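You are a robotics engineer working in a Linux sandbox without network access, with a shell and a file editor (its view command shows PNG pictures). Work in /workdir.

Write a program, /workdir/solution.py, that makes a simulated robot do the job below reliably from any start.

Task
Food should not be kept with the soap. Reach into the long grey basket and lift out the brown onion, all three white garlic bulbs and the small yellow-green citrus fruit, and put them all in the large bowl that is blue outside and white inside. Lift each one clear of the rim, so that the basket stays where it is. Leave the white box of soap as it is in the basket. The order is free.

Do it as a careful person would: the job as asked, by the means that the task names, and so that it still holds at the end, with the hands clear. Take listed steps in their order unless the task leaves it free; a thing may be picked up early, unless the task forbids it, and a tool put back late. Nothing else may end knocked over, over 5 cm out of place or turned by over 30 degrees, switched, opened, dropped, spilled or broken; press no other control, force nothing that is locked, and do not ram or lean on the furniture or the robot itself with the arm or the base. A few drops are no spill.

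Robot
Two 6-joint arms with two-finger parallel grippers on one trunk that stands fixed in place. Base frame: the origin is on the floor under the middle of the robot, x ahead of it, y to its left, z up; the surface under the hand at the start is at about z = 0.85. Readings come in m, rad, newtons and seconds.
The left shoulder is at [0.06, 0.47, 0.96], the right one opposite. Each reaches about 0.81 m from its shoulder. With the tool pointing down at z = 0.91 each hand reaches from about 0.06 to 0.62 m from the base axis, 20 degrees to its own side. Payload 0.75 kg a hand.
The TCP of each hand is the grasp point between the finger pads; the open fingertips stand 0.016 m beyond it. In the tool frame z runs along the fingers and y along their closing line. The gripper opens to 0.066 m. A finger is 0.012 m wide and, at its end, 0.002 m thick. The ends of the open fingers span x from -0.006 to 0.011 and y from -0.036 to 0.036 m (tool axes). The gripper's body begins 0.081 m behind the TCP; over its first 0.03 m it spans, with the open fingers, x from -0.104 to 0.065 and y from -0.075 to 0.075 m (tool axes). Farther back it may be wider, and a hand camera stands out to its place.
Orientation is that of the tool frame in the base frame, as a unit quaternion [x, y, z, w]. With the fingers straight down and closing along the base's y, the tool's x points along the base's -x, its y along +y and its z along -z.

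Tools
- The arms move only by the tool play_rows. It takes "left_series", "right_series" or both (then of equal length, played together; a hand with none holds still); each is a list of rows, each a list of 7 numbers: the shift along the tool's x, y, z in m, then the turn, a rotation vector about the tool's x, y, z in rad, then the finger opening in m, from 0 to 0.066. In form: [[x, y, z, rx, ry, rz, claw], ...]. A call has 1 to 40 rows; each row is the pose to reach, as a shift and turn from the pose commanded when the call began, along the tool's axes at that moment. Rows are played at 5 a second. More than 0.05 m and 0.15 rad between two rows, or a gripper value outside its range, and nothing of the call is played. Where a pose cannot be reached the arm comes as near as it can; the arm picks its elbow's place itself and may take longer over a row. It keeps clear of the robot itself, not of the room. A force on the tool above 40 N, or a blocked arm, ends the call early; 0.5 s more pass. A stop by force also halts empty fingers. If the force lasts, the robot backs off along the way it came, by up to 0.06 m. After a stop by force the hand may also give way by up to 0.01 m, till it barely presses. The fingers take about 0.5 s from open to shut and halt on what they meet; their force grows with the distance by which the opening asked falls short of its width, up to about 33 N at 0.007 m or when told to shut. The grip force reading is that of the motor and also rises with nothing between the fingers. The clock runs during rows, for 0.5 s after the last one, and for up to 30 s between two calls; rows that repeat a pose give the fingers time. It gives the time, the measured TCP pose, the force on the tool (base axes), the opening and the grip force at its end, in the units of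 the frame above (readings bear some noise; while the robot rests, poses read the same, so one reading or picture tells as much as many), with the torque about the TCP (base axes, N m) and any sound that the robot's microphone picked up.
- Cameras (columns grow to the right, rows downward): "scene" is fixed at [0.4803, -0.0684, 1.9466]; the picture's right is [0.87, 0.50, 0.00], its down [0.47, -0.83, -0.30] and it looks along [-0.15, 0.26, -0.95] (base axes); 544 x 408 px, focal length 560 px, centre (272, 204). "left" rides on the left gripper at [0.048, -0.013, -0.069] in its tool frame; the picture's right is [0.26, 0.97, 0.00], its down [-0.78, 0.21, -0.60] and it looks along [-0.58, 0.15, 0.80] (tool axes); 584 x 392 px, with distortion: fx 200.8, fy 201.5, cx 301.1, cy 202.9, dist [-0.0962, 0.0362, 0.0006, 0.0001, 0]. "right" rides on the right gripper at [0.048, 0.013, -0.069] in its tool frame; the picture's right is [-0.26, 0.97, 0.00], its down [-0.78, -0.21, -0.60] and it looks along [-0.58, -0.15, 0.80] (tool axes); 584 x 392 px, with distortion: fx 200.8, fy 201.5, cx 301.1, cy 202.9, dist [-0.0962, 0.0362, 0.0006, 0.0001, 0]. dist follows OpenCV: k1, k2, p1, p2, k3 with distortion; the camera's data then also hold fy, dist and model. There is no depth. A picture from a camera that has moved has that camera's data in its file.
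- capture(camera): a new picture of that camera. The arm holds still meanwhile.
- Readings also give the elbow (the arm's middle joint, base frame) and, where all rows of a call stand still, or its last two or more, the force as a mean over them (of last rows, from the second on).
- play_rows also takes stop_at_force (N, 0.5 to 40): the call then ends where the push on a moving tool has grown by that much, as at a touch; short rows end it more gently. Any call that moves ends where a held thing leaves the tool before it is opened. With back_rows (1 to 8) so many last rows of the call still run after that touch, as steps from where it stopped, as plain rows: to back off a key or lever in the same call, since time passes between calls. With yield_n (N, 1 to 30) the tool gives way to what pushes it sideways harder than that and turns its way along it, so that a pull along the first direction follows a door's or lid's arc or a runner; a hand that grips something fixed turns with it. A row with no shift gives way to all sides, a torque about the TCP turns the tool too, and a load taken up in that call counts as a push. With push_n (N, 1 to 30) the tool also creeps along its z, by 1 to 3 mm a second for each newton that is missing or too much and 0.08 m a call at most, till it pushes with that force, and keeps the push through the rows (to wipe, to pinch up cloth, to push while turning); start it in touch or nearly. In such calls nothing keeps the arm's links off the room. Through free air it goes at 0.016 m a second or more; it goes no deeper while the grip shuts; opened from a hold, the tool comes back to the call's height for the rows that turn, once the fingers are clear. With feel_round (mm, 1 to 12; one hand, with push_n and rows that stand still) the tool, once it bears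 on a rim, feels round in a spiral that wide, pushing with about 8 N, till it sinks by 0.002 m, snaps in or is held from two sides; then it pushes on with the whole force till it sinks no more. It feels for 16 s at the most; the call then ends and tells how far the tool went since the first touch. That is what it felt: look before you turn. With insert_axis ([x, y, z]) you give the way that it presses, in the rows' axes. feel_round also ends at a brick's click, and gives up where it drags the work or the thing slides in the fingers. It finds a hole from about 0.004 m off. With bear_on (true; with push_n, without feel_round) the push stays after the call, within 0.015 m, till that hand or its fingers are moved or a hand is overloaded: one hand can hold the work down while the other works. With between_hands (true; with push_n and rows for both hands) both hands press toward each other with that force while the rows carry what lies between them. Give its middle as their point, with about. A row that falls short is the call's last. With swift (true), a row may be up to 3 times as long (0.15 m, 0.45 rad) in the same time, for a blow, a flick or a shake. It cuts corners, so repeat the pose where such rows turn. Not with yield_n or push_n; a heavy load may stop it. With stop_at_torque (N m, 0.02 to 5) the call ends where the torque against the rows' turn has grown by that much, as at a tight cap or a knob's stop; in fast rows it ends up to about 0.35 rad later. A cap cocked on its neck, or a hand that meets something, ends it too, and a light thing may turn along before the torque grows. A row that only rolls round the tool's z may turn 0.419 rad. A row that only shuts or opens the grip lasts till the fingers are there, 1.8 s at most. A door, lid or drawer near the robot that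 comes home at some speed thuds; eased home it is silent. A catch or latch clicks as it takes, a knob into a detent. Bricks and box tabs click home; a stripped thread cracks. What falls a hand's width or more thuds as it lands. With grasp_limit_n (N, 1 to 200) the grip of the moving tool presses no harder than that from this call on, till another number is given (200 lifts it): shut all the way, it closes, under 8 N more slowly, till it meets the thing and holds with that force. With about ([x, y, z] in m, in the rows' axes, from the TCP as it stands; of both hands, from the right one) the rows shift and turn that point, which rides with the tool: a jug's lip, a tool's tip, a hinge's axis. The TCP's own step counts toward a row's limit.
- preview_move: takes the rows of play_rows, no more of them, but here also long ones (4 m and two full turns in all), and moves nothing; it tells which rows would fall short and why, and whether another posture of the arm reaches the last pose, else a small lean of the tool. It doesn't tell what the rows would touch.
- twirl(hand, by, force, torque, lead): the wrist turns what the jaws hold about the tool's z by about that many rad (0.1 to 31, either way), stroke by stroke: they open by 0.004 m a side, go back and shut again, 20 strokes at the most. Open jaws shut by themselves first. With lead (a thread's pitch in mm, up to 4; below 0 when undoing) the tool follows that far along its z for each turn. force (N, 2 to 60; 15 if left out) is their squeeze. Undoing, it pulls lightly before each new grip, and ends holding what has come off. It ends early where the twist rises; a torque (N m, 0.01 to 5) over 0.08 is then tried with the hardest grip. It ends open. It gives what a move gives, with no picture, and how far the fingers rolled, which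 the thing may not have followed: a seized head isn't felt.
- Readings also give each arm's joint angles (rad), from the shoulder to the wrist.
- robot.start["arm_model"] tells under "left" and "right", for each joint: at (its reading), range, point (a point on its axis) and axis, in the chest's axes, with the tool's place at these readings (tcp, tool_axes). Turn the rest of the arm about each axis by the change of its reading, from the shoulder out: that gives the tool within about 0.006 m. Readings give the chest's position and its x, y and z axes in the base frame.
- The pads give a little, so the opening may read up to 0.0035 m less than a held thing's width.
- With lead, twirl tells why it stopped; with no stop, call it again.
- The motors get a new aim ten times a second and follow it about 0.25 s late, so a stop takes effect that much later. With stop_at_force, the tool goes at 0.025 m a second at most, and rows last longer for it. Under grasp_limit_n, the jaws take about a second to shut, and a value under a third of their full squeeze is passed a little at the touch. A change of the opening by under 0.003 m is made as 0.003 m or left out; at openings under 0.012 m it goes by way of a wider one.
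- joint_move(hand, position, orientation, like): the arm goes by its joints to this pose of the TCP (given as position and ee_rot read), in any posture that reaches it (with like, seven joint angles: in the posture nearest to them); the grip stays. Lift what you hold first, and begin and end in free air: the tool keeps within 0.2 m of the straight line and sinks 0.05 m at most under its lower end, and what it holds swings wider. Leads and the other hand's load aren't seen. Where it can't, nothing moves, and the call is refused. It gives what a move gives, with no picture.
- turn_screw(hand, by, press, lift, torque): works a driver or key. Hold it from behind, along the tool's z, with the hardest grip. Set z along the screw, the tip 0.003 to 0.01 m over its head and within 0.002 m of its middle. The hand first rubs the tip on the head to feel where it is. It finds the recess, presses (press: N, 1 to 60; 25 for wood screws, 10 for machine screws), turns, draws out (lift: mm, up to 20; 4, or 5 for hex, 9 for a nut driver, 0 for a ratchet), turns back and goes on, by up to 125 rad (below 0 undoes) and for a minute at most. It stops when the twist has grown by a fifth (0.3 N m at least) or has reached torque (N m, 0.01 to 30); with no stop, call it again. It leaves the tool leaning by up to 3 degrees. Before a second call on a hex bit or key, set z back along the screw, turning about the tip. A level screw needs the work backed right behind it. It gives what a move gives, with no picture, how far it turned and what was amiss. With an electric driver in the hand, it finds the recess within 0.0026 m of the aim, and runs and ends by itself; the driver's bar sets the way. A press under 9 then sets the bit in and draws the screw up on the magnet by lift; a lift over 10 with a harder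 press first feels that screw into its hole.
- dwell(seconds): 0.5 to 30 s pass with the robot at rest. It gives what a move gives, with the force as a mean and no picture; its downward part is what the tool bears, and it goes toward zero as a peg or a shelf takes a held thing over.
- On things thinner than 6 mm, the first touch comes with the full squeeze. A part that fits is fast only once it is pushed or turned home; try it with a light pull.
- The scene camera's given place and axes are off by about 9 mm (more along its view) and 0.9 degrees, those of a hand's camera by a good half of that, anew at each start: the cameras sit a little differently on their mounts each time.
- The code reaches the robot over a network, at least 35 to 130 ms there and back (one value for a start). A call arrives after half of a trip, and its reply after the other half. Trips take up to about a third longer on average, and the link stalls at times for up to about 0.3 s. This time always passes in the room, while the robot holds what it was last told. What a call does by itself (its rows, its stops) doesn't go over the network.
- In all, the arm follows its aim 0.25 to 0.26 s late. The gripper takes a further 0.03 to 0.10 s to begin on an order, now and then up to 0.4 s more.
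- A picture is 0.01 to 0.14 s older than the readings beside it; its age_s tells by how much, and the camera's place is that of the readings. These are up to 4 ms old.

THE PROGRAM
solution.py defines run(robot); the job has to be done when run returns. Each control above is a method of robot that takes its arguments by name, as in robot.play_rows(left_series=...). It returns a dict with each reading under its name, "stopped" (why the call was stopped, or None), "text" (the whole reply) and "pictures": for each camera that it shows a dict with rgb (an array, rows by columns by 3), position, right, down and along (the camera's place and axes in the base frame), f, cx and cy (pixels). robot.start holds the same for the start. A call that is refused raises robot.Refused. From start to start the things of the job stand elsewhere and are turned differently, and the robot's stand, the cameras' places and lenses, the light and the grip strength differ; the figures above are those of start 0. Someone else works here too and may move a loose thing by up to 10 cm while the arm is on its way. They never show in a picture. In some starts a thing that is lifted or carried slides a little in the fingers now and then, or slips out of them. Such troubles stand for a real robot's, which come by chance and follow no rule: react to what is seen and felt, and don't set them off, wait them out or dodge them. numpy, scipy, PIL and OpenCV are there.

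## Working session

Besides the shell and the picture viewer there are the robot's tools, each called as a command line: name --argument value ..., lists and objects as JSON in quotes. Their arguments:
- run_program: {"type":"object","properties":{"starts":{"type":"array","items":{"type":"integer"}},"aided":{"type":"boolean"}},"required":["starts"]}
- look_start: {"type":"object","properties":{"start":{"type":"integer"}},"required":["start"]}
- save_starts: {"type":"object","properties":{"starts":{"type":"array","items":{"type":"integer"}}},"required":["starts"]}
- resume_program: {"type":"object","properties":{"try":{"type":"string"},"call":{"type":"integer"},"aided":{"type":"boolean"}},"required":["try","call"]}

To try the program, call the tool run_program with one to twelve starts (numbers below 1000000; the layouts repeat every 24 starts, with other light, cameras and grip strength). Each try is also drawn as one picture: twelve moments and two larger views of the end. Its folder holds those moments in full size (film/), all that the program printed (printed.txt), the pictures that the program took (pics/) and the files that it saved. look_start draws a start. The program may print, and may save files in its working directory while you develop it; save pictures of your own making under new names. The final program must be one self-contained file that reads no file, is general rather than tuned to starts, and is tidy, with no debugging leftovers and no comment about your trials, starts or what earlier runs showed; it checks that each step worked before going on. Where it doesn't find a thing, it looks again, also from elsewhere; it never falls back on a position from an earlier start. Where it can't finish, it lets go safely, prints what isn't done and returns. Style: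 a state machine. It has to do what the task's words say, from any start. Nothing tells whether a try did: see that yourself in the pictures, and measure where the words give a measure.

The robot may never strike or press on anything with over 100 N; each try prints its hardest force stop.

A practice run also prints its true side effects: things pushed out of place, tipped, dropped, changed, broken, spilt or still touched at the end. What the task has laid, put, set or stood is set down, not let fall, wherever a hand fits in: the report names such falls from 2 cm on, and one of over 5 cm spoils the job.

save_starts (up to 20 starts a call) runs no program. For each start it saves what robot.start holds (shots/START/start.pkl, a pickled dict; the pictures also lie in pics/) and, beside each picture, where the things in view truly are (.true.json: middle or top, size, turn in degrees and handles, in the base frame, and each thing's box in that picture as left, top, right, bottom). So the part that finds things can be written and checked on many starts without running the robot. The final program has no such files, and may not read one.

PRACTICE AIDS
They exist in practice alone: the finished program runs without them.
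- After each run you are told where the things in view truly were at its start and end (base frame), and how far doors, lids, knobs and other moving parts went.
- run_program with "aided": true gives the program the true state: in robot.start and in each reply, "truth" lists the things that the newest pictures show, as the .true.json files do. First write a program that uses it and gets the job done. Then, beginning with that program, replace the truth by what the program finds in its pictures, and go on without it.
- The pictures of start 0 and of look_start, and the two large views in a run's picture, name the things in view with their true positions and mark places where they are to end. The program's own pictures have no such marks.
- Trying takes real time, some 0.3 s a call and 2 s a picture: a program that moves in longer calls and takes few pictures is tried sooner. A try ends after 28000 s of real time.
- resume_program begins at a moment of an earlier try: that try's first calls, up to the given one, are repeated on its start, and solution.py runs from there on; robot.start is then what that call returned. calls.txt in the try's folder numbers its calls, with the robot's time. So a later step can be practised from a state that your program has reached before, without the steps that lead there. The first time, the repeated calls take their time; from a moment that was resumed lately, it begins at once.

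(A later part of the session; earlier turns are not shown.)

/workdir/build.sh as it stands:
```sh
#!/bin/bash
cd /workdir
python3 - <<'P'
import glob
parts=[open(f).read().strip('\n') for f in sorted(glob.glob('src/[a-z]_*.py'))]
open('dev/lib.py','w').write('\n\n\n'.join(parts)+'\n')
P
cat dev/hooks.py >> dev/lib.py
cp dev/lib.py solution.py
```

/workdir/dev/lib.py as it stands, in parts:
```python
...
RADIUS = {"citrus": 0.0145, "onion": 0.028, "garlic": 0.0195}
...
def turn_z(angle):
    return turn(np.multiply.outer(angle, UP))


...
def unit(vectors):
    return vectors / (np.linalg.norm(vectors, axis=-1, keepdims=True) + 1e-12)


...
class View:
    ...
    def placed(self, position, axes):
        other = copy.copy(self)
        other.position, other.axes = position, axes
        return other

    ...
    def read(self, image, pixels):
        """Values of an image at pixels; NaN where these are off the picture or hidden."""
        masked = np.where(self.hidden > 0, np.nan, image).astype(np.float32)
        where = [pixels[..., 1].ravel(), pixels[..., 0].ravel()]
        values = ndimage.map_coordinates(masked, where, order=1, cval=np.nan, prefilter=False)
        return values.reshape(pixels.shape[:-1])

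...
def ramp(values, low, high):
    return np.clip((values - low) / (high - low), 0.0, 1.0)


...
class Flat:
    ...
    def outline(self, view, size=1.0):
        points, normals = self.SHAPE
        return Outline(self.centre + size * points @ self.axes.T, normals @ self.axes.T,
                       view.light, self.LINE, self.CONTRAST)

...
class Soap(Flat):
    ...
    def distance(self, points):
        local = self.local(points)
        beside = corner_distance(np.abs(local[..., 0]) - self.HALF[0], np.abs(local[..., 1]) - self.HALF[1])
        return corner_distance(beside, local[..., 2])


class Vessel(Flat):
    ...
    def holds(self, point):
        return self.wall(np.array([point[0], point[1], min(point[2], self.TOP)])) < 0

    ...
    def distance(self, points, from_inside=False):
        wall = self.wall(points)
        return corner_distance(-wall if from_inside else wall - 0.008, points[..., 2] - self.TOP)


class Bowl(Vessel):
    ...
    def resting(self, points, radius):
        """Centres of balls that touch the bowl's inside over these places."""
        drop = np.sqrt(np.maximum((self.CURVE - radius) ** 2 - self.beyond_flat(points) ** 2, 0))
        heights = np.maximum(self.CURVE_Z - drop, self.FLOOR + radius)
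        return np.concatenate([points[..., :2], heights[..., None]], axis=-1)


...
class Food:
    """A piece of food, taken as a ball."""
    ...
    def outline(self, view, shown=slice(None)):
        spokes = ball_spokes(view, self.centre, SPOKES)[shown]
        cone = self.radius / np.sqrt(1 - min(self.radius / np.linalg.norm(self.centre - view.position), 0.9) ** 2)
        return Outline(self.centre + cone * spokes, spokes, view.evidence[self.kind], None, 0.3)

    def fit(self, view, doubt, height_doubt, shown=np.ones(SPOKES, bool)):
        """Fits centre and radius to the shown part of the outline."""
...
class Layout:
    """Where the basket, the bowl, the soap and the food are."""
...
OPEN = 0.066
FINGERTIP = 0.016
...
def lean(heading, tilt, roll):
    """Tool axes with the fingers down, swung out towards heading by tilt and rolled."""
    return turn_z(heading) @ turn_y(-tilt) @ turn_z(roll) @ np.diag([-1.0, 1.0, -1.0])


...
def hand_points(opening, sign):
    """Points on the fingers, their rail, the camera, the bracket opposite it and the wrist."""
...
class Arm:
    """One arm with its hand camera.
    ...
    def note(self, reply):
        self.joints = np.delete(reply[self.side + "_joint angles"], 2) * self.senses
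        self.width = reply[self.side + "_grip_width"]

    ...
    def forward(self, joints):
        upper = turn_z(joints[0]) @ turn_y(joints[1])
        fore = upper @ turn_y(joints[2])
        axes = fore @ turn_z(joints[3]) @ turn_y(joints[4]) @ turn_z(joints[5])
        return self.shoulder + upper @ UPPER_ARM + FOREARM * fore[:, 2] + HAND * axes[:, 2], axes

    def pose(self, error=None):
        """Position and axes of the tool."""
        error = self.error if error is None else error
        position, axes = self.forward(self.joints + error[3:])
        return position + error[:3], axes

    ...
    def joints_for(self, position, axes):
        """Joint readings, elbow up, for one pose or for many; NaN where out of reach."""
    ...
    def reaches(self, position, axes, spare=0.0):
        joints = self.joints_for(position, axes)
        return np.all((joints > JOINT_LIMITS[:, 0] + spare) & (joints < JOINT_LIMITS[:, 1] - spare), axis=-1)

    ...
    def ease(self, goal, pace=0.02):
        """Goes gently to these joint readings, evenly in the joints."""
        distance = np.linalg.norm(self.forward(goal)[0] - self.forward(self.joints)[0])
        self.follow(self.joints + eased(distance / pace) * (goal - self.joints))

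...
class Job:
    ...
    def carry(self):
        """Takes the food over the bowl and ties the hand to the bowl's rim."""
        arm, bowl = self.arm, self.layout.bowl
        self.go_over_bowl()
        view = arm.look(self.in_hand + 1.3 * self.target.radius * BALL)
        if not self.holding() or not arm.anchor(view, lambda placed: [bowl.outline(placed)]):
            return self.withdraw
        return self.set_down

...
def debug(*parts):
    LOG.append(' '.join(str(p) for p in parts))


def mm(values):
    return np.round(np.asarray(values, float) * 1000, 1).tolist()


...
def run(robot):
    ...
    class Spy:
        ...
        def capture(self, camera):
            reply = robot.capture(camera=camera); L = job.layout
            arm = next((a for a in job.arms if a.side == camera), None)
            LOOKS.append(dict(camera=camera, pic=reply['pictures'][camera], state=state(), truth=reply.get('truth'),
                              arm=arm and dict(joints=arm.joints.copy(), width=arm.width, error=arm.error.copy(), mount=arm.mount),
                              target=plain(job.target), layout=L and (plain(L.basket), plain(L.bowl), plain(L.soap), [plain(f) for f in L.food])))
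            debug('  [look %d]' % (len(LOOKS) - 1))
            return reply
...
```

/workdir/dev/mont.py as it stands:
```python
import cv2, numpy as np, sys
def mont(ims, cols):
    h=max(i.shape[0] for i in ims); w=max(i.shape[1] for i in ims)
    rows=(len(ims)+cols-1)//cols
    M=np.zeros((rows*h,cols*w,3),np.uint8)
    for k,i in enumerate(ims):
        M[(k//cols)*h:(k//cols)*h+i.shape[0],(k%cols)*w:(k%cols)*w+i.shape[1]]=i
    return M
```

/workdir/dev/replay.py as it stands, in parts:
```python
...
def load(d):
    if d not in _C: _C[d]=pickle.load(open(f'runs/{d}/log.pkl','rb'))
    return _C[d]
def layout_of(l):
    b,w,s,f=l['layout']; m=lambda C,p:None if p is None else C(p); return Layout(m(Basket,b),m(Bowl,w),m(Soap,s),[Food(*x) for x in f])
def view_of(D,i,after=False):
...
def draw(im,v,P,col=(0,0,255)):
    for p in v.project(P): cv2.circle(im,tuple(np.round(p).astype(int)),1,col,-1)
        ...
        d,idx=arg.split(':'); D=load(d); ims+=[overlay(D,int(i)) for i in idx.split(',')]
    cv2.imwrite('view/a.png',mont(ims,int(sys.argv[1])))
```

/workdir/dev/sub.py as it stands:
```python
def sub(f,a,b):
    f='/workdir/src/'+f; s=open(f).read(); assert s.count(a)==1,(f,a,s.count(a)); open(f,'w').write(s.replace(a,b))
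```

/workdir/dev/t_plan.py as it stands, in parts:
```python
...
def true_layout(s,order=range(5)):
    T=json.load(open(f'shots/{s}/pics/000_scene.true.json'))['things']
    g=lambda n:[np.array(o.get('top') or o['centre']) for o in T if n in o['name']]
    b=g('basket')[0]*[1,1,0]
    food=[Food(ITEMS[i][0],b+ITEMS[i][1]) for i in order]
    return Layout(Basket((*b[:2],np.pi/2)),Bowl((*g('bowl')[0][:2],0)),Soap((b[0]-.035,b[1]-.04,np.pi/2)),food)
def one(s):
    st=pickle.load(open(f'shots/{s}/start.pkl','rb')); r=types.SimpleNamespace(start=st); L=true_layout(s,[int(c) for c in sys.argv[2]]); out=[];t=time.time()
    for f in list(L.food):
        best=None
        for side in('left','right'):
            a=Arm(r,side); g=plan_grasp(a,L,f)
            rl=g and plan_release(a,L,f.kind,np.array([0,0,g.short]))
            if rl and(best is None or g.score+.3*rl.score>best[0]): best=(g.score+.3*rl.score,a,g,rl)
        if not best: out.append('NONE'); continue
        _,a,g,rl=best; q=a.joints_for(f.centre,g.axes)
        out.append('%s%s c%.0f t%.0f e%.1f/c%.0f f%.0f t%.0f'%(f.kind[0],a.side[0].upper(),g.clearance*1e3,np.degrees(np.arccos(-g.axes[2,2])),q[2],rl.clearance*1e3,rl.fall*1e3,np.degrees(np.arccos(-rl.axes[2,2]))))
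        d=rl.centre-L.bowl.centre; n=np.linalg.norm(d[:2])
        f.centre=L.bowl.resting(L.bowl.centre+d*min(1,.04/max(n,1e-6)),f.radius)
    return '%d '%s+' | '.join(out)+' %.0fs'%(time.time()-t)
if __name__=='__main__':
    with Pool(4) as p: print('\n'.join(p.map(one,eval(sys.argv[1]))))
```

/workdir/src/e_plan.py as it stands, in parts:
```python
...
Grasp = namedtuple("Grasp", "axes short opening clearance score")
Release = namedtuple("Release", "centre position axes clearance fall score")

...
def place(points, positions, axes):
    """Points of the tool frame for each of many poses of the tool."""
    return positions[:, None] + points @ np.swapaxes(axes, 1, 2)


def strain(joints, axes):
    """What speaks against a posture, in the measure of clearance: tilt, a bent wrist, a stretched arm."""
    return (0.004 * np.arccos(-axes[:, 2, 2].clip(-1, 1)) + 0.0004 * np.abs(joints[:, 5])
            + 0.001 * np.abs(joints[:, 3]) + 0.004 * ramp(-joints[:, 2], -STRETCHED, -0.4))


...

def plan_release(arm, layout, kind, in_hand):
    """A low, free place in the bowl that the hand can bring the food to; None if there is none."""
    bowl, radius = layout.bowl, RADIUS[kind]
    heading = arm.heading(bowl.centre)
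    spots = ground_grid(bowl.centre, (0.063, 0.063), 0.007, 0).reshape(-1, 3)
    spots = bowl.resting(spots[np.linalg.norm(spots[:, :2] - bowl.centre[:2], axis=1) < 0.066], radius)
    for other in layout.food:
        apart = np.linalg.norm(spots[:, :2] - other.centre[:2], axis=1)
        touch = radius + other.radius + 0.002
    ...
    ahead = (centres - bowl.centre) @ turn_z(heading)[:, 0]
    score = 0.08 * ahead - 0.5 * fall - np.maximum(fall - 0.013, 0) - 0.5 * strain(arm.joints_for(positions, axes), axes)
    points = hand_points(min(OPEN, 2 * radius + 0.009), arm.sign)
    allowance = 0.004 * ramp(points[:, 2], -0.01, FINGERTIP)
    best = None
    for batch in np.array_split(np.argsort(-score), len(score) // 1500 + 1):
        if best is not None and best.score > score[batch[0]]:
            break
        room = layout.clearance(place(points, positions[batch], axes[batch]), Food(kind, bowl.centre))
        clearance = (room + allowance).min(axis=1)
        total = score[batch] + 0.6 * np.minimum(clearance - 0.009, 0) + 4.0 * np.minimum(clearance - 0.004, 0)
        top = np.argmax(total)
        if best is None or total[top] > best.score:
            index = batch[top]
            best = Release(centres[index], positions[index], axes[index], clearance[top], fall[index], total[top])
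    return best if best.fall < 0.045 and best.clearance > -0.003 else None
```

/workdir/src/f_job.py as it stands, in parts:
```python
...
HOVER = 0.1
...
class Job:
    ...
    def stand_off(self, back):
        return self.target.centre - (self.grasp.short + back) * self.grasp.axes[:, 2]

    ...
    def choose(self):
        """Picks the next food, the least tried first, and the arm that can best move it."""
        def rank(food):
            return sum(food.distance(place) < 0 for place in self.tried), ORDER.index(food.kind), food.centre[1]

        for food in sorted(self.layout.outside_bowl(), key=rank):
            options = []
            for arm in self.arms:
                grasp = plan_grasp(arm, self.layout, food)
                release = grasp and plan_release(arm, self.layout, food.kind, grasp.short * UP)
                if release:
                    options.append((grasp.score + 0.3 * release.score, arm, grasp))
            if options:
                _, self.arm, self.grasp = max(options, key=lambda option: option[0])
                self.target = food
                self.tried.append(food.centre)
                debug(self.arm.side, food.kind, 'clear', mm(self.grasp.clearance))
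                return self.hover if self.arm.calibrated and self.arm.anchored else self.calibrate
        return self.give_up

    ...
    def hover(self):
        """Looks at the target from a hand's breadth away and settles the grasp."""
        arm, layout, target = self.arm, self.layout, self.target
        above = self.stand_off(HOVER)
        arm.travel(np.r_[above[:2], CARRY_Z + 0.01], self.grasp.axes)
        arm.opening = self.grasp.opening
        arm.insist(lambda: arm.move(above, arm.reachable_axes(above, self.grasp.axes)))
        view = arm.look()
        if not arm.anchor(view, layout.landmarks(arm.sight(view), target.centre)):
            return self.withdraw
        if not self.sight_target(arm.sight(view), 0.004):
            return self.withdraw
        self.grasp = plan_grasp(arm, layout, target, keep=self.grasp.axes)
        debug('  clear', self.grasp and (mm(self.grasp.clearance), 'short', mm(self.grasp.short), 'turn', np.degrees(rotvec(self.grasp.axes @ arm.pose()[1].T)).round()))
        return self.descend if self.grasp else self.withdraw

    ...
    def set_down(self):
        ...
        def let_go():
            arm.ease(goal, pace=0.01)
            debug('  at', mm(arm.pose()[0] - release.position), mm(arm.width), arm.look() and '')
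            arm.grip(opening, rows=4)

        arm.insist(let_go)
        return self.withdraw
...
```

```bash
cd /workdir && cat > dev/t_release.py <<'E'
import sys,glob,os,re; sys.path.insert(0,'dev')
from replay import *
for d in [os.path.basename(d) for p in sys.argv[1:] for d in sorted(glob.glob('runs/'+p+'*'))]:
    D=load(d); log=open(f'runs/{d}/debug.txt').read().split('\n')
    for i,l in enumerate(D['looks']):
        if l['state']!='set_down' or l['camera']=='scene': continue
        n=log.index('  [look %d]'%i); at=log[n+1]; rel=[x for x in log[:n] if 'release' in x][-1]
        a,v=view_of(D,i); L=layout_of(l); p,R=a.pose(); P=hand_points(a.width+.012,a.sign); c=L.bowl.distance(p+P@R.T,True); k=np.argmin(c)
        M=[m for m in D['moves'] if m['state']=='set_down' and abs(m['line']-n)<=4]
        q=[np.delete(m[a.side+'_joint angles'],2)*a.senses for m in M]; z=[round(1e3*(a.forward(x+a.error[3:])[0][2]+a.error[2]-p[2])) for x in q]
        t=''
        if l['truth']:
            T=l['truth'] if isinstance(l['truth'],list) else l['truth']['things']
            C=[np.array(o['centre']) for o in T if o.get('centre') and any(w in o['name'] for w in('garlic','onion','calam'))]
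            if C: t='true z-tcp %.0f'%(1e3*(min(C,key=lambda c:np.linalg.norm(c-p))[2]-p[2]))
        print(d[-8:],l['target'][0][0],re.sub(r'.*clear','c',rel),'| dz',at.split(']')[0].split(',')[-1],'| model clear %.1f'%(c[k]*1e3),mm(P[k]),z,t)
E
python3 dev/t_release.py 015 019 | cut -c1-170
```

```text
_start14 c c 3.6 fall 15.0 tilt 56 | dz  4.6 | model clear 6.5 [19.5, 75.0, -95.0] [128, 34, 0, -1] true z-tcp -8
_start14 g c 2.9 fall 20.6 tilt 53 | dz  0.0 | model clear 2.5 [65.0, -23.0, -81.0] [122, 36, 0, -1] true z-tcp -3
_start14 g c 4.9 fall 26.8 tilt 56 | dz  -1.6 | model clear 5.9 [19.5, 75.0, -95.0] [117, 34, 0, 1] true z-tcp 1
_start14 g c 4.6 fall 24.8 tilt 56 | dz  3.4 | model clear 6.0 [19.5, 75.0, -95.0] [102, 26, 0, 3] true z-tcp -4
_start14 o c 4.0 fall 24.6 tilt 52 | dz  -2.0 | model clear 2.3 [19.5, 75.0, -70.0] [111, 26, 0, 6] true z-tcp 2
_start22 c c 3.8 fall 15.0 tilt 53 | dz  -4.4 | model clear 0.8 [65.0, 5.0, -81.0] [140, 39, 0, 2] true z-tcp -4
_start22 g c 5.4 fall 7.4 tilt 56 | dz  -4.0 | model clear 2.3 [65.0, -23.0, -81.0] [139, 39, 0, 1] true z-tcp 1
_start22 g c 4.6 fall 15.0 tilt 45 | dz  -1.8 | model clear 3.6 [19.5, 75.0, -95.0] [126, 33, 0, 0] true z-tcp 2
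_start22 g c 5.4 fall 21.3 tilt 53 | dz  -7.3 | model clear 2.4 [65.0, -23.0, -81.0] [125, 37, 0, -2] true z-tcp -7
_start22 o c 4.9 fall 25.1 tilt 53 | dz  7.8 | model clear 9.3 [65.0, 23.0, -81.0] [108, 15, 0, 0] true z-tcp 3
5_start4 c c 8.0 fall 2.0 tilt 47 | dz  -2.1 | model clear 4.5 [4.7, 22.0, 16.0] [143, 33, 0, 0] true z-tcp -6
5_start4 g c 4.5 fall 2.0 tilt 40 | dz  1.9 | model clear 3.5 [4.7, 27.9, 16.0] [148, 24, 0, 3] true z-tcp -5
5_start4 g c 5.9 fall 10.9 tilt 42 | dz  0.4 | model clear 6.4 [65.0, -23.0, -81.0] [133, 27, 0, 1] true z-tcp 4
5_start4 g c 3.7 fall 12.9 tilt 45 | dz  -1.6 | model clear 2.2 [4.7, 28.7, 16.0] [125, 43, 0, 0] true z-tcp -8
5_start4 o c 3.0 fall 13.6 tilt 32 | dz  9.8 | model clear 7.7 [65.0, -23.0, -81.0] [112, 20, 0, -3] true z-tcp -0
5_start6 c c 6.8 fall 21.0 tilt 56 | dz  -5.9 | model clear 1.7 [35.0, 0.0, -155.0] [132, 40, 0, -6] true z-tcp 0
5_start6 g c 3.9 fall 24.3 tilt 56 | dz  -3.5 | model clear 1.4 [65.0, -23.0, -81.0] [123, 40, 0, -3] true z-tcp -3
5_start6 g c 5.6 fall 29.0 tilt 60 | dz  -1.1 | model clear 4.2 [35.0, 0.0, -155.0] [115, 35, 0, 0] true z-tcp 3
5_start6 g c 4.7 fall 29.8 tilt 47 | dz  -3.5 | model clear 3.0 [65.0, -5.0, -81.0] [115, 34, 0, 0] true z-tcp -5
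5_start6 o c 8.1 fall 33.3 tilt 60 | dz  0.7 | model clear 8.3 [35.0, 0.0, -135.0] [107, 30, 0, 0] true z-tcp 4
5_start7 c c 5.0 fall 11.1 tilt 56 | dz  -2.9 | model clear 4.2 [4.7, 22.2, 16.0] [147, 43, 0, 2] true z-tcp -1
5_start7 g c 4.4 fall 9.6 tilt 45 | dz  -3.4 | model clear 2.8 [19.5, 75.0, -95.0] [133, 37, 0, -8] true z-tcp -3
5_start7 g c 4.0 fall 25.9 tilt 52 | dz  -7.5 | model clear -0.9 [65.0, -23.0, -81.0] [123, 45, 0, 2] true z-tcp 1
5_start7 g c 4.0 fall 26.3 tilt 64 | dz  2.3 | model clear 5.5 [35.0, 0.0, -175.0] [102, 27, 0, -3] true z-tcp -4
5_start7 o c 3.9 fall 24.2 tilt 56 | dz  -5.6 | model clear 2.9 [65.0, -23.0, -81.0] [102, 35, 0, 2] true z-tcp -2
_start10 c c 4.6 fall 6.0 tilt 51 | dz  -0.2 | model clear 3.7 [35.0, 0.0, -155.0] [150, 24, 0, 1] true z-tcp -9
_start10 g c 4.0 fall 4.6 tilt 53 | dz  -2.3 | model clear 3.1 [4.7, 25.3, 16.0] [140, 34, 0, -2] true z-tcp -6
_start10 g c 3.3 fall 10.0 tilt 46 | dz  -2.3 | model clear 2.3 [65.0, -23.0, -81.0] [139, 39, 0, 1] true z-tcp -4
_start10 g c 4.4 fall 19.5 tilt 61 | dz  -5.8 | model clear 0.8 [35.0, 0.0, -175.0] [130, 34, 0, 0] true z-tcp -20
_start10 o c 5.2 fall 27.0 tilt 41 | dz  -2.3 | model clear 4.2 [65.0, -5.0, -81.0] [119, 32, 0, -2] true z-tcp 3
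9_start3 c c 9.0 fall 2.0 tilt 36 | dz  -0.9 | model clear 3.9 [4.7, 22.1, 16.0] [147, 30, 0, 0] true z-tcp -4
9_start3 g c 9.1 fall 2.0 tilt 35 | dz  -0.9 | model clear 4.3 [4.7, 27.0, 16.0] [136, 26, 0, 0] true z-tcp -10
9_start3 g c 10.2 fall 2.0 tilt 29 | dz  0.7 | model clear 6.7 [4.7, 29.0, 16.0] [141, 29, 0, 0] true z-tcp -10
9_start3 g c 7.1 fall 6.9 tilt 40 | dz  0.7 | model clear 4.0 [4.7, -28.6, 16.0] [129, 34, 0, 0] true z-tcp -10
9_start3 o c 6.5 fall 4.6 tilt 26 | dz  -0.9 | model clear 1.5 [4.7, -35.5, 16.0] [142, 34, 0, 1] true z-tcp 5
9_start5 c c 6.1 fall 2.0 tilt 50 | dz  -3.7 | model clear 0.7 [4.7, 22.4, 16.0] [147, 31, 0, 1] true z-tcp -4
9_start5 g c 5.6 fall 14.2 tilt 43 | dz  -6.7 | model clear 1.6 [65.0, -23.0, -81.0] [136, 35, 0, 7] true z-tcp -5
9_start5 g c 6.2 fall 17.3 tilt 58 | dz  -0.9 | model clear 8.7 [35.0, 0.0, -175.0] [127, 33, 0, -2] true z-tcp -4
9_start5 g c 4.4 fall 15.9 tilt 44 | dz  1.3 | model clear 4.6 [65.0, -23.0, -81.0] [118, 23, 0, 0] true z-tcp -8
9_start5 o c 7.7 fall 25.3 tilt 64 | dz  3.8 | model clear 8.8 [4.7, -35.9, 16.0] [106, 26, 0, 4] true z-tcp 4
```

```bash
cd /workdir && cat > dev/t_fall.py <<'E'
import sys,glob,os,re; sys.path.insert(0,'dev')
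from replay import *
def things(l,w):
    T=l['truth'] if isinstance(l['truth'],list) else l['truth']['things']
    return [np.array(o.get('centre') or o['top']) for o in T if w in o['name']]
for d in [os.path.basename(d) for p in sys.argv[1:] for d in sorted(glob.glob('runs/'+p+'*'))]:
    D=load(d); out=[]
    for i,l in enumerate(D['looks']):
        if l['state']!='set_down' or l['camera']=='scene' or not l['truth']: continue
        k=l['target'][0]; w={'citrus':'calam'}.get(k,k); a,v=view_of(D,i); p=a.pose()[0]
        C=things(l,w); j=np.argmin([np.linalg.norm(c-p) for c in C]); c=C[j]; others=[x for n,x in enumerate(C) if n!=j]
        N=things(D['looks'][i+1],w); B=Bowl((*things(l,'bowl')[0][:2],0)); N=[x for x in N if B.holds(x)]
        e=max(N,key=lambda x:min([np.linalg.norm(x-o) for o in others]+[.03])-np.linalg.norm((x-c)[:2])*.3)
        out.append('%s drop%3.0f free%3.0f roll%3.0f'%(k[0],1e3*(c[2]-e[2]),1e3*(c[2]-B.resting(c,RADIUS[k]*.9)[2]),1e3*np.linalg.norm((c-e)[:2])))
    print(d,' | '.join(out))
E
python3 dev/t_fall.py 015 019 018 020
```

```text
015_start14 c drop 18 free 19 roll  3 | g drop 27 free 23 roll 35 | g drop 29 free 30 roll 29 | g drop 31 free 29 roll 17 | o drop 24 free 24 roll 23
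015_start18 
015_start22 c drop 12 free 12 roll 16 | g drop  7 free  6 roll  7 | g drop 18 free 19 roll  6 | g drop 10 free  7 roll 13 | o drop 37 free 39 roll 22
015_start4 c drop  0 free  1 roll  0 | g drop  6 free  4 roll 13 | g drop 17 free 16 roll 16 | g drop 13 free  2 roll 11 | o drop 27 free 30 roll  7
015_start6 c drop 19 free 19 roll 20 | g drop 23 free 22 roll 18 | g drop 30 free 32 roll 15 | g drop 30 free 29 roll 25 | o drop 46 free 41 roll 56
015_start7 c drop 11 free  9 roll 18 | g drop  9 free  8 roll 12 | g drop 20 free 20 roll  7 | g drop 31 free 20 roll 15 | o drop 12 free 15 roll 11
019_start10 c drop  2 free  2 roll 12 | g drop  5 free  1 roll 33 | g drop 12 free  8 roll 10 | g drop  0 free -3 roll  1 | o drop 28 free 32 roll  6
019_start3 c drop  3 free  3 roll  9 | g drop  6 free  1 roll  7 | g drop  2 free -2 roll  1 | g drop  1 free  1 roll  6 | o drop 10 free 11 roll 11
019_start5 c drop  2 free  2 roll 10 | g drop  8 free  5 roll  7 | g drop 18 free 11 roll 13 | g drop 19 free 17 roll 18 | o drop 30 free 22 roll 17
018_start3 c drop  6 free  6 roll  9 | g drop  7 free  6 roll 12 | g drop  7 free  4 roll  1 | o drop 10 free  9 roll  8
018_start5 c drop  2 free  2 roll 10 | g drop 17 free 17 roll  4 | o drop 19 free  7 roll 27
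018_start8 c drop  3 free  3 roll  8 | g drop  7 free  8 roll 15 | o drop  2 free  3 roll  1
020_start13 g drop  4 free  4 roll 12 | g drop  4 free  1 roll  9 | o drop  3 free  5 roll 16 | c drop  1 free  1 roll  6 | g drop  9 free  6 roll  9
020_start16 g drop  7 free  7 roll  7 | g drop  6 free  3 roll  3 | o drop  4 free  6 roll 12 | c drop  4 free  4 roll  1 | g drop  2 free  4 roll  2
```

```bash
cd /workdir && python3 - <<'E'
s=open('src/e_plan.py').read()
a=s.index('def plan_release(')
s=s[:a]+'''def lowest_places(layout, centres, radius):
    """Heights at which a ball over these places would touch the bowl or nudge the food in it."""
    heights = layout.bowl.resting(centres, radius)[:, 2]
    for other in layout.food:
        apart = np.linalg.norm(centres[:, :2] - other.centre[:2], axis=1)
        touch = radius + other.radius - NUDGE
        over = other.centre[2] + np.sqrt(np.maximum(touch ** 2 - apart ** 2, 0))
        heights = np.where(apart < touch, np.maximum(heights, over), heights)
    return heights


def plan_release(arm, layout, kind, in_hand):
    """A low, free place in the bowl that the hand can bring the food to; None if there is none.

    Each trial is a place, a height over what lies there, and a tilt, azimuth and roll of the tool.
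    The best of many random trials are varied again, less each time.
    """
    bowl, radius = layout.bowl, RADIUS[kind]
    heading = arm.heading(bowl.centre)
    inside = Layout(layout.basket, bowl, layout.soap,
                    [Food(food.kind, food.centre, food.radius - NUDGE) for food in layout.food])
    points = hand_points(min(OPEN, 2 * radius + 0.009), arm.sign)
    allowance = 0.004 * ramp(points[:, 2], -0.01, FINGERTIP)
    low, high = np.array([(-0.055, -0.055, 0.001, 0.0, -0.6, -1.2), (0.055, 0.055, 0.035, 1.2, 0.6, 1.2)])
    random = np.random.default_rng(0)
    trials = random.uniform(low, high, (8000, 6))
    for spread in np.geomspace(0.15, 0.01, 10):
        centres = bowl.centre + trials[:, :3]
        centres[:, 2] = lowest_places(layout, centres, radius) + trials[:, 2]
        axes = lean(heading + trials[:, 4], trials[:, 3], trials[:, 5])
        positions = centres - axes @ in_hand
        usable = arm.reaches(positions, axes, spare=0.02) & (np.abs(axes[:, 2, 1]) < 0.45)
        if not usable.any():
            return None
        trials, centres, axes, positions = (part[usable] for part in (trials, centres, axes, positions))
        room = inside.clearance(place(points, positions, axes), Food(kind, bowl.centre + [0, 0, -0.01]))
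        clearance = (room + allowance).min(axis=1)
        fall = centres[:, 2] - bowl.FLOOR - radius
        score = (0.08 * trials[:, :3] @ turn_z(heading)[:, 0] - 0.5 * fall - np.maximum(fall - 0.011, 0)
                 + 0.6 * np.minimum(clearance - 0.009, 0) + 4.0 * np.minimum(clearance - MINCLEAR, 0)
                 - 0.5 * strain(arm.joints_for(positions, axes), axes))
        best = np.argsort(-score)[:40]
        varied = np.repeat(trials[best], 20, axis=0)
        varied += random.normal(0, spread * (high - low), varied.shape)
        trials = np.concatenate([trials[best], varied.clip(low, high)])
    index = best[0]
    if fall[index] > 0.042 or clearance[index] < -0.003:
        return None
    return Release(positions[index], axes[index], score[index], centres[index], clearance[index], fall[index])
'''
s=s.replace('"centre position axes clearance fall score")','"position axes score centre clearance fall")\nNUDGE = 0.002\nMINCLEAR = 0.003')
open('src/e_plan.py','w').write(s)
E
./build.sh; python3 dev/t_plan.py "[0,4,5,6,7,9,10,11,12,14,15,18,22,23]" 02341 | sed 's/ c[0-9-]* t[0-9]* e[0-9.]*\// /g'
```

```text
0 cL c9 f1 t23 | gL c9 f1 t19 | gL c9 f1 t20 | gL c9 f1 t11 | oL c9 f4 t8 6s
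4 cL c9 f1 t47 | gL c9 f1 t35 | gL c9 f11 t57 | gL c9 f10 t52 | oL c10 f20 t64 7s
5 cL c8 f1 t47 | gL c6 f1 t40 | gL c9 f11 t55 | gL c9 f10 t54 | oL c4 f7 t42 4s
6 cL c4 f11 t53 | gL c3 f16 t55 | gL c3 f18 t55 | gL c3 f22 t63 | oL c3 f20 t44 4s
7 cL c7 f2 t53 | gL c3 f3 t44 | gL c4 f11 t58 | gL c3 f13 t55 | oL c9 f27 t64 5s
9 cL c8 f4 t50 | gL c6 f6 t45 | gL c5 f10 t58 | gL c5 f11 t58 | oR c4 f11 t56 5s
10 cL c7 f3 t49 | gL c4 f7 t49 | gL c5 f10 t57 | gL c4 f9 t40 | oL c7 f18 t62 4s
11 cL c4 f14 t55 | gL c3 f17 t52 | gL c3 f24 t59 | gL c4 f25 t60 | oL c3 f25 t49 3s
12 cL c3 f18 t55 | gL c3 f18 t57 | gL c3 f22 t52 | gL c5 f25 t60 | oL c3 f25 t51 4s
14 cL c3 f14 t53 | gL c4 f16 t56 | gL c4 f22 t59 | gL c4 f25 t48 | oL c3 f24 t51 4s
15 cL c7 f2 t52 | gL c5 f4 t47 | gL c5 f8 t49 | gL c4 f13 t60 | oL c9 f23 t63 4s
18 cR c7 f5 t53 | gL c8 f8 t54 | gL c5 f3 t45 | gL c3 f12 t58 | oR c4 f8 t57 6s
22 cR c3 f9 t53 | gL c4 f9 t57 | gR c3 f14 t56 | gL c3 f13 t54 | oR c3 f21 t46 4s
23 cL c8 f3 t47 | gL c4 f1 t42 | gL c6 f9 t57 | gL c8 f10 t56 | oL c3 f4 t43 3s
```

```bash
cd /workdir && cat > dev/t_fallplan.py <<'E'
import sys,time,inspect; sys.path.insert(0,'dev')
from t_plan import *
import lib
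SRC=inspect.getsource(lib.plan_release)
def settle(L,f,rng):
    B=L.bowl; d=f.centre-B.centre; n=np.linalg.norm(d[:2]); f.centre=B.centre+d*max(0,1-rng.uniform(0,.02)/max(n,.02))+rng.normal(0,.003,3)
    F=[g for g in L.food if np.linalg.norm((g.centre-B.centre)[:2])<.1]
    for _ in range(30):
        for g in F:
            for h in F:
                if g is h: continue
                e=(g.centre-h.centre)*[1,1,0]; o=g.radius+h.radius-.002-np.linalg.norm(e)
                if o>0: g.centre=g.centre+unit(e)*o*(.5 if g is f else .15)
    for g in F: g.centre=B.resting(g.centre,g.radius)
def one(job):
    s,order,subs=job; src=SRC
    for a,b in subs: assert a in src,a; src=src.replace(a,b)
    ns=dict(vars(lib)); exec(src,ns); pr=ns['plan_release']
    st=pickle.load(open(f'shots/{s}/start.pkl','rb')); r=types.SimpleNamespace(start=st); L=true_layout(s,order); out=[]; rng=np.random.default_rng(s); t=time.time()
    for f in list(L.food):
        R=[pr(Arm(r,side),L,f.kind,np.array([0,0,{'citrus':.0095,'garlic':.007,'onion':.002}[f.kind]])) for side in(('left','right') if s in(18,22) else('left',))]
        R=[x for x in R if x]
        if not R: out.append(.06); continue
        rl=max(R,key=lambda x:x.score); out.append(rl.fall); f.centre=rl.centre.copy(); settle(L,f,rng)
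    return out+[(time.time()-t)/1000]
S=[4,5,6,7,9,10,11,12,14,15,18,22,23,19,20,3]
def trial(name,subs,order=(0,2,3,4,1)):
    with Pool(4) as p: A=np.array(p.map(one,[(s,order,subs) for s in S]))*1e3
    F=A[:,:5]; print(name,'mean',F.mean(0).round(),'max',F.max(0).round(),'n>18:',(F>18).sum(),'t %.1f'%A[:,5].mean(),flush=True)
if __name__=='__main__': exec(open(sys.argv[1]).read())
E
cat > /tmp/x.py <<'E'
trial('base',[])
trial('wide',[('[:40]','[:150]'),('best], 20,','best], 8,'),('0.01, 10)','0.01, 14)')])
trial('ahead0',[('0.08 * trials','0.0 * trials')])
trial('ahead-',[('0.08 * trials','-0.05 * trials')])
trial('side',[('0.08 * trials[:, :3] @ turn_z(heading)[:, 0]','0.1*np.abs(trials[:, :3] @ turn_z(heading)[:, 1])')])
trial('onionfirst',[],(1,0,2,3,4))
trial('onion2',[],(0,1,2,3,4))
E
python3 dev/t_fallplan.py /tmp/x.py
```

```text
base mean [ 5.  7. 12. 12. 16.] max [18. 17. 24. 24. 28.] n>18: 16 t 2.4
wide mean [ 4.  8. 11. 12. 17.] max [16. 17. 20. 27. 26.] n>18: 11 t 5.1
ahead0 mean [ 5.  7. 10. 12. 17.] max [17. 18. 20. 27. 27.] n>18: 14 t 2.5
ahead- mean [ 5.  6. 10. 12. 16.] max [17. 18. 20. 26. 28.] n>18: 13 t 2.5
side mean [ 5.  7. 11. 13. 16.] max [19. 17. 20. 26. 27.] n>18: 11 t 2.4
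onionfirst mean [ 3. 19. 18. 20. 23.] max [11. 37. 34. 33. 33.] n>18: 43 t 2.3
onion2 mean [ 5.  7. 13. 16. 19.] max [18. 13. 26. 29. 30.] n>18: 21 t 2.2
```

```bash
cd /workdir && cat > dev/t_load.py <<'E'
import sys,glob,os,re; sys.path.insert(0,'dev')
from replay import *
ims=[]
for d in [os.path.basename(d) for p in sys.argv[1:] for d in sorted(glob.glob('runs/'+p+'*'))]:
    D=load(d); log=open(f'runs/{d}/debug.txt').read().split('\n'); out=[]
    for i,l in enumerate(D['looks']):
        if l['state']!='carry' or l['arm']['width']<.015: continue
        n=log.index('  [look %d]'%i); prior=np.array(eval([x for x in log[:n] if 'in tool' in x][-1].split('in tool')[1]))/1e3*[1,0,1]
        a,v=view_of(D,i); v=v.placed(*a.mount); k=l['target'][0]; f=Food(k,prior); fit=f.fit(v,.004,.004)
        out.append('%s %.2f/%.2f %s'%(k[0],fit.support,fit.seen,np.round(1e3*(fit.values[:3]-prior)).astype(int)))
        im=np.ascontiguousarray((255*(np.asarray(l['pic']['rgb'])[...,::-1]/255)**.7).astype(np.uint8)); draw(im,v,f.outline(v).points[::2]); draw(im,v,Food(k,fit.values[:3],fit.values[3]).outline(v).points,(0,255,0)); ims.append(im[90:310,190:430])
    print(d[-8:],' | '.join(out))
cv2.imwrite('view/a.png',mont(ims[:35],7))
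E
python3 dev/t_load.py 019 016
```

```text
_start10 c 1.00/0.67 [1 2 5] | g 0.70/0.60 [-1 -2 -3] | g 0.72/0.60 [-1 -2 -2] | g 0.83/0.65 [ 0 -1 -5] | o 1.00/0.73 [-2  0  1]
9_start3 c 1.00/0.60 [-1  2  0] | g 0.49/0.69 [-1  2 -1] | g 0.31/0.71 [ 0 -2  0] | g 0.86/0.73 [ 0 -1  2] | o 0.97/0.75 [-2 -1  3]
9_start5 c 0.95/0.65 [-1  2  2] | g 0.62/0.52 [1 0 0] | g 0.80/0.65 [ 0 -2  0] | g 0.53/0.67 [-1 -1 -2] | o 1.00/0.69 [-1  0  2]
start100 c 1.00/0.62 [-1  2  0] | g 0.65/0.65 [-1  0 -5] | g 0.46/0.71 [-4 -2 -1] | g 0.67/0.65 [ 0 -2 -5] | o 1.00/0.75 [-3 -2  4]
start101 c 0.97/0.62 [0 2 2] | g 0.68/0.62 [ 0 -1 -6] | g 0.70/0.60 [-3 -2 -3] | g 0.47/0.65 [-3  1 -7] | o 1.00/0.71 [-1 -1  1]
start102 c 0.97/0.69 [-1  2  1] | g 0.66/0.69 [-2  0 -1] | g 0.68/0.69 [-2 -2  1] | g 0.53/0.69 [-1 -1 -4] | o 0.97/0.71 [-1  0  1]
start103 c 0.97/0.65 [-3  2 -2] | g 0.68/0.62 [ 0  0 -3] | g 0.74/0.69 [-4 -3 -1] | g 0.60/0.69 [-1  0 -5] | o 1.00/0.75 [-3 -2  3]
start104 c 1.00/0.62 [ 0  2 -1] | g 0.63/0.60 [-1  1 -5] | g 0.69/0.62 [-2 -5 -5] | g 0.77/0.71 [0 0 1] | o 1.00/0.73 [-4 -2  3]
_start18 c 0.97/0.60 [-2  1  1] | g 0.79/0.71 [-2  2  0] | g 0.43/0.62 [3 1 1] | g 0.64/0.71 [0 1 2] | o 0.79/0.71 [-2 -2  2]
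```

View /workdir/view/a.png

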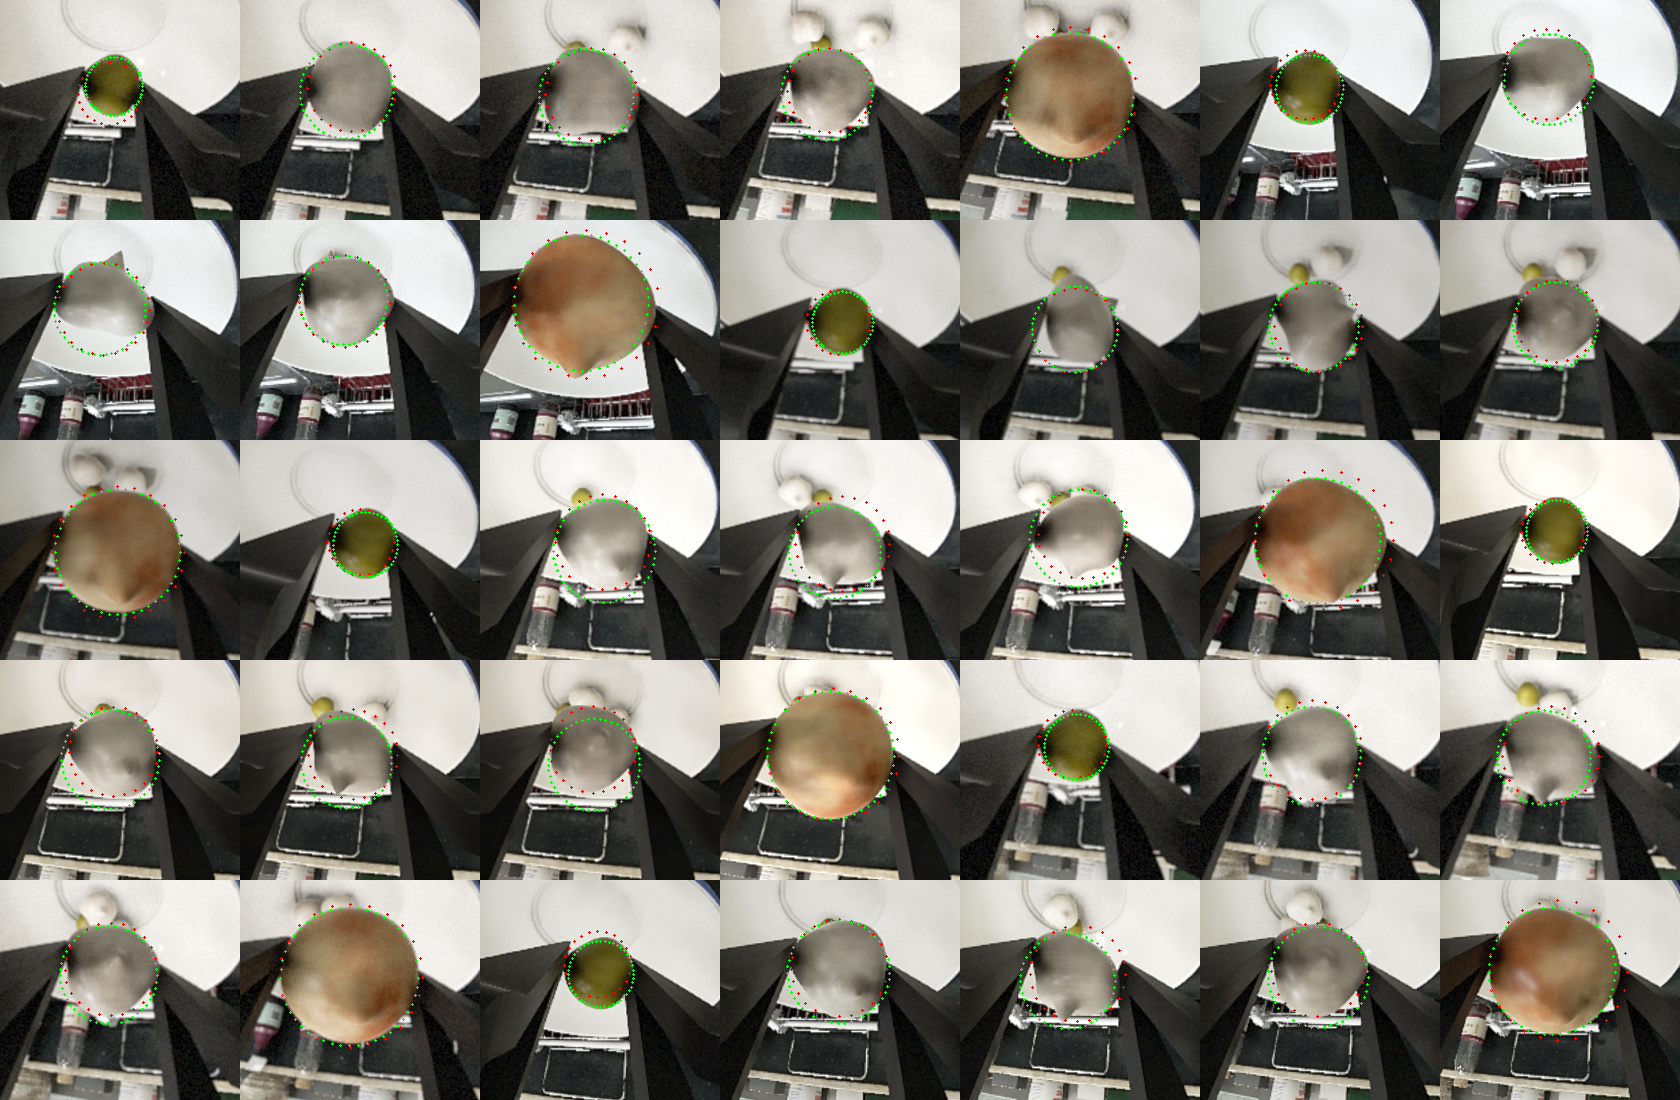

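```bash
cd /workdir && python3 - <<'E'
import sys; sys.path.insert(0,'dev')
from sub import sub
sub('e_plan.py','''        score = (0.08 * trials[:, :3] @ turn_z(heading)[:, 0] - 0.5 * fall - np.maximum(fall - 0.011, 0)
                 + 0.6 * np.minimum(clearance - 0.009, 0) + 4.0 * np.minimum(clearance - MINCLEAR, 0)
                 - 0.5 * strain(arm.joints_for(positions, axes), axes))
        best = np.argsort(-score)[:40]
        varied = np.repeat(trials[best], 20, axis=0)
''','''        score = (0.6 * np.minimum(clearance - 0.009, 0) + 4.0 * np.minimum(clearance - 0.003, 0)
                 - 0.5 * fall - np.maximum(fall - 0.011, 0) - 0.5 * strain(arm.joints_for(positions, axes), axes))
        best = np.argsort(-score)[:100]
        varied = np.repeat(trials[best], 10, axis=0)
''')
sub('e_plan.py','0.01, 10):','0.01, 12):')
sub('e_plan.py','\nMINCLEAR = 0.003','')
sub('e_plan.py','Food(kind, bowl.centre + [0, 0, -0.01])','Food(kind, bowl.centre)')
sub('f_job.py','''            arm.ease(goal, pace=0.01)
''','''            arm.ease(goal, pace=0.01)
            if arm.pose()[0][2] - release.position[2] > max(0.003, 0.012 - release.fall):
                debug('  again', mm(arm.pose()[0] - release.position))
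                arm.ease(goal, pace=0.01)
''')
sub('f_job.py','''                self.tried.append(food.centre)
''','')
sub('f_job.py','''        above = self.stand_off(HOVER)
''','''        self.tried.append(target.centre)
        above = self.stand_off(HOVER)
''')
E
./build.sh; cat dev/brief.py
```

```text
import sys,re,glob
for d in sys.argv[1:]:
  for f in sorted(glob.glob(f'runs/{d}*/debug.txt')):
    out=[];st=''
    for l in open(f).read().split('\n'):
        w=l.split()
        if l.startswith('--'):
            prev,st=st,w[1]
            if st in('search','give_up','finish'): out.append(st.upper())
            if st=='withdraw' and prev!='set_down': out.append('<%s>'%prev.upper())
        elif w and w[0] in('left','right'): out.append('\n  '+w[0][0].upper()+w[1][0])
        elif 'anchor' in l: out.append('a'+w[1][1:]+'/%.0f'%max(abs(float(x)) for x in re.findall(r'-?[\d.]+',l.split('[')[1])))
        elif 'miss' in l: out.append('m'+','.join('%.0f'%float(x) for x in re.findall(r'-?[\d.]+',l)))
        elif l.startswith('  width') and st=='close': out.append('w%.0f'%float(w[1]))
        elif 'release' in l: out.append('c%.0f f%.0f t%s'%(float(w[5]),float(w[7]),w[9]))
        elif l.startswith('  at'): out.append('at'+','.join('%.0f'%float(x) for x in re.findall(r'-?[\d.]+',l)))
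        elif 'TROUBLE' in l: out.append('TROUBLE('+' '.join(x for x in w[1:12] if x not in('the','hand):','(left','(right'))[:40]+')')
        elif 'insist' in l or 'refused' in l: out.append(w[0].upper())
        elif l.startswith('calibrate'): out.append('cal'+w[-1][1:])
    print(f.split('/')[1],' '.join(out))
```

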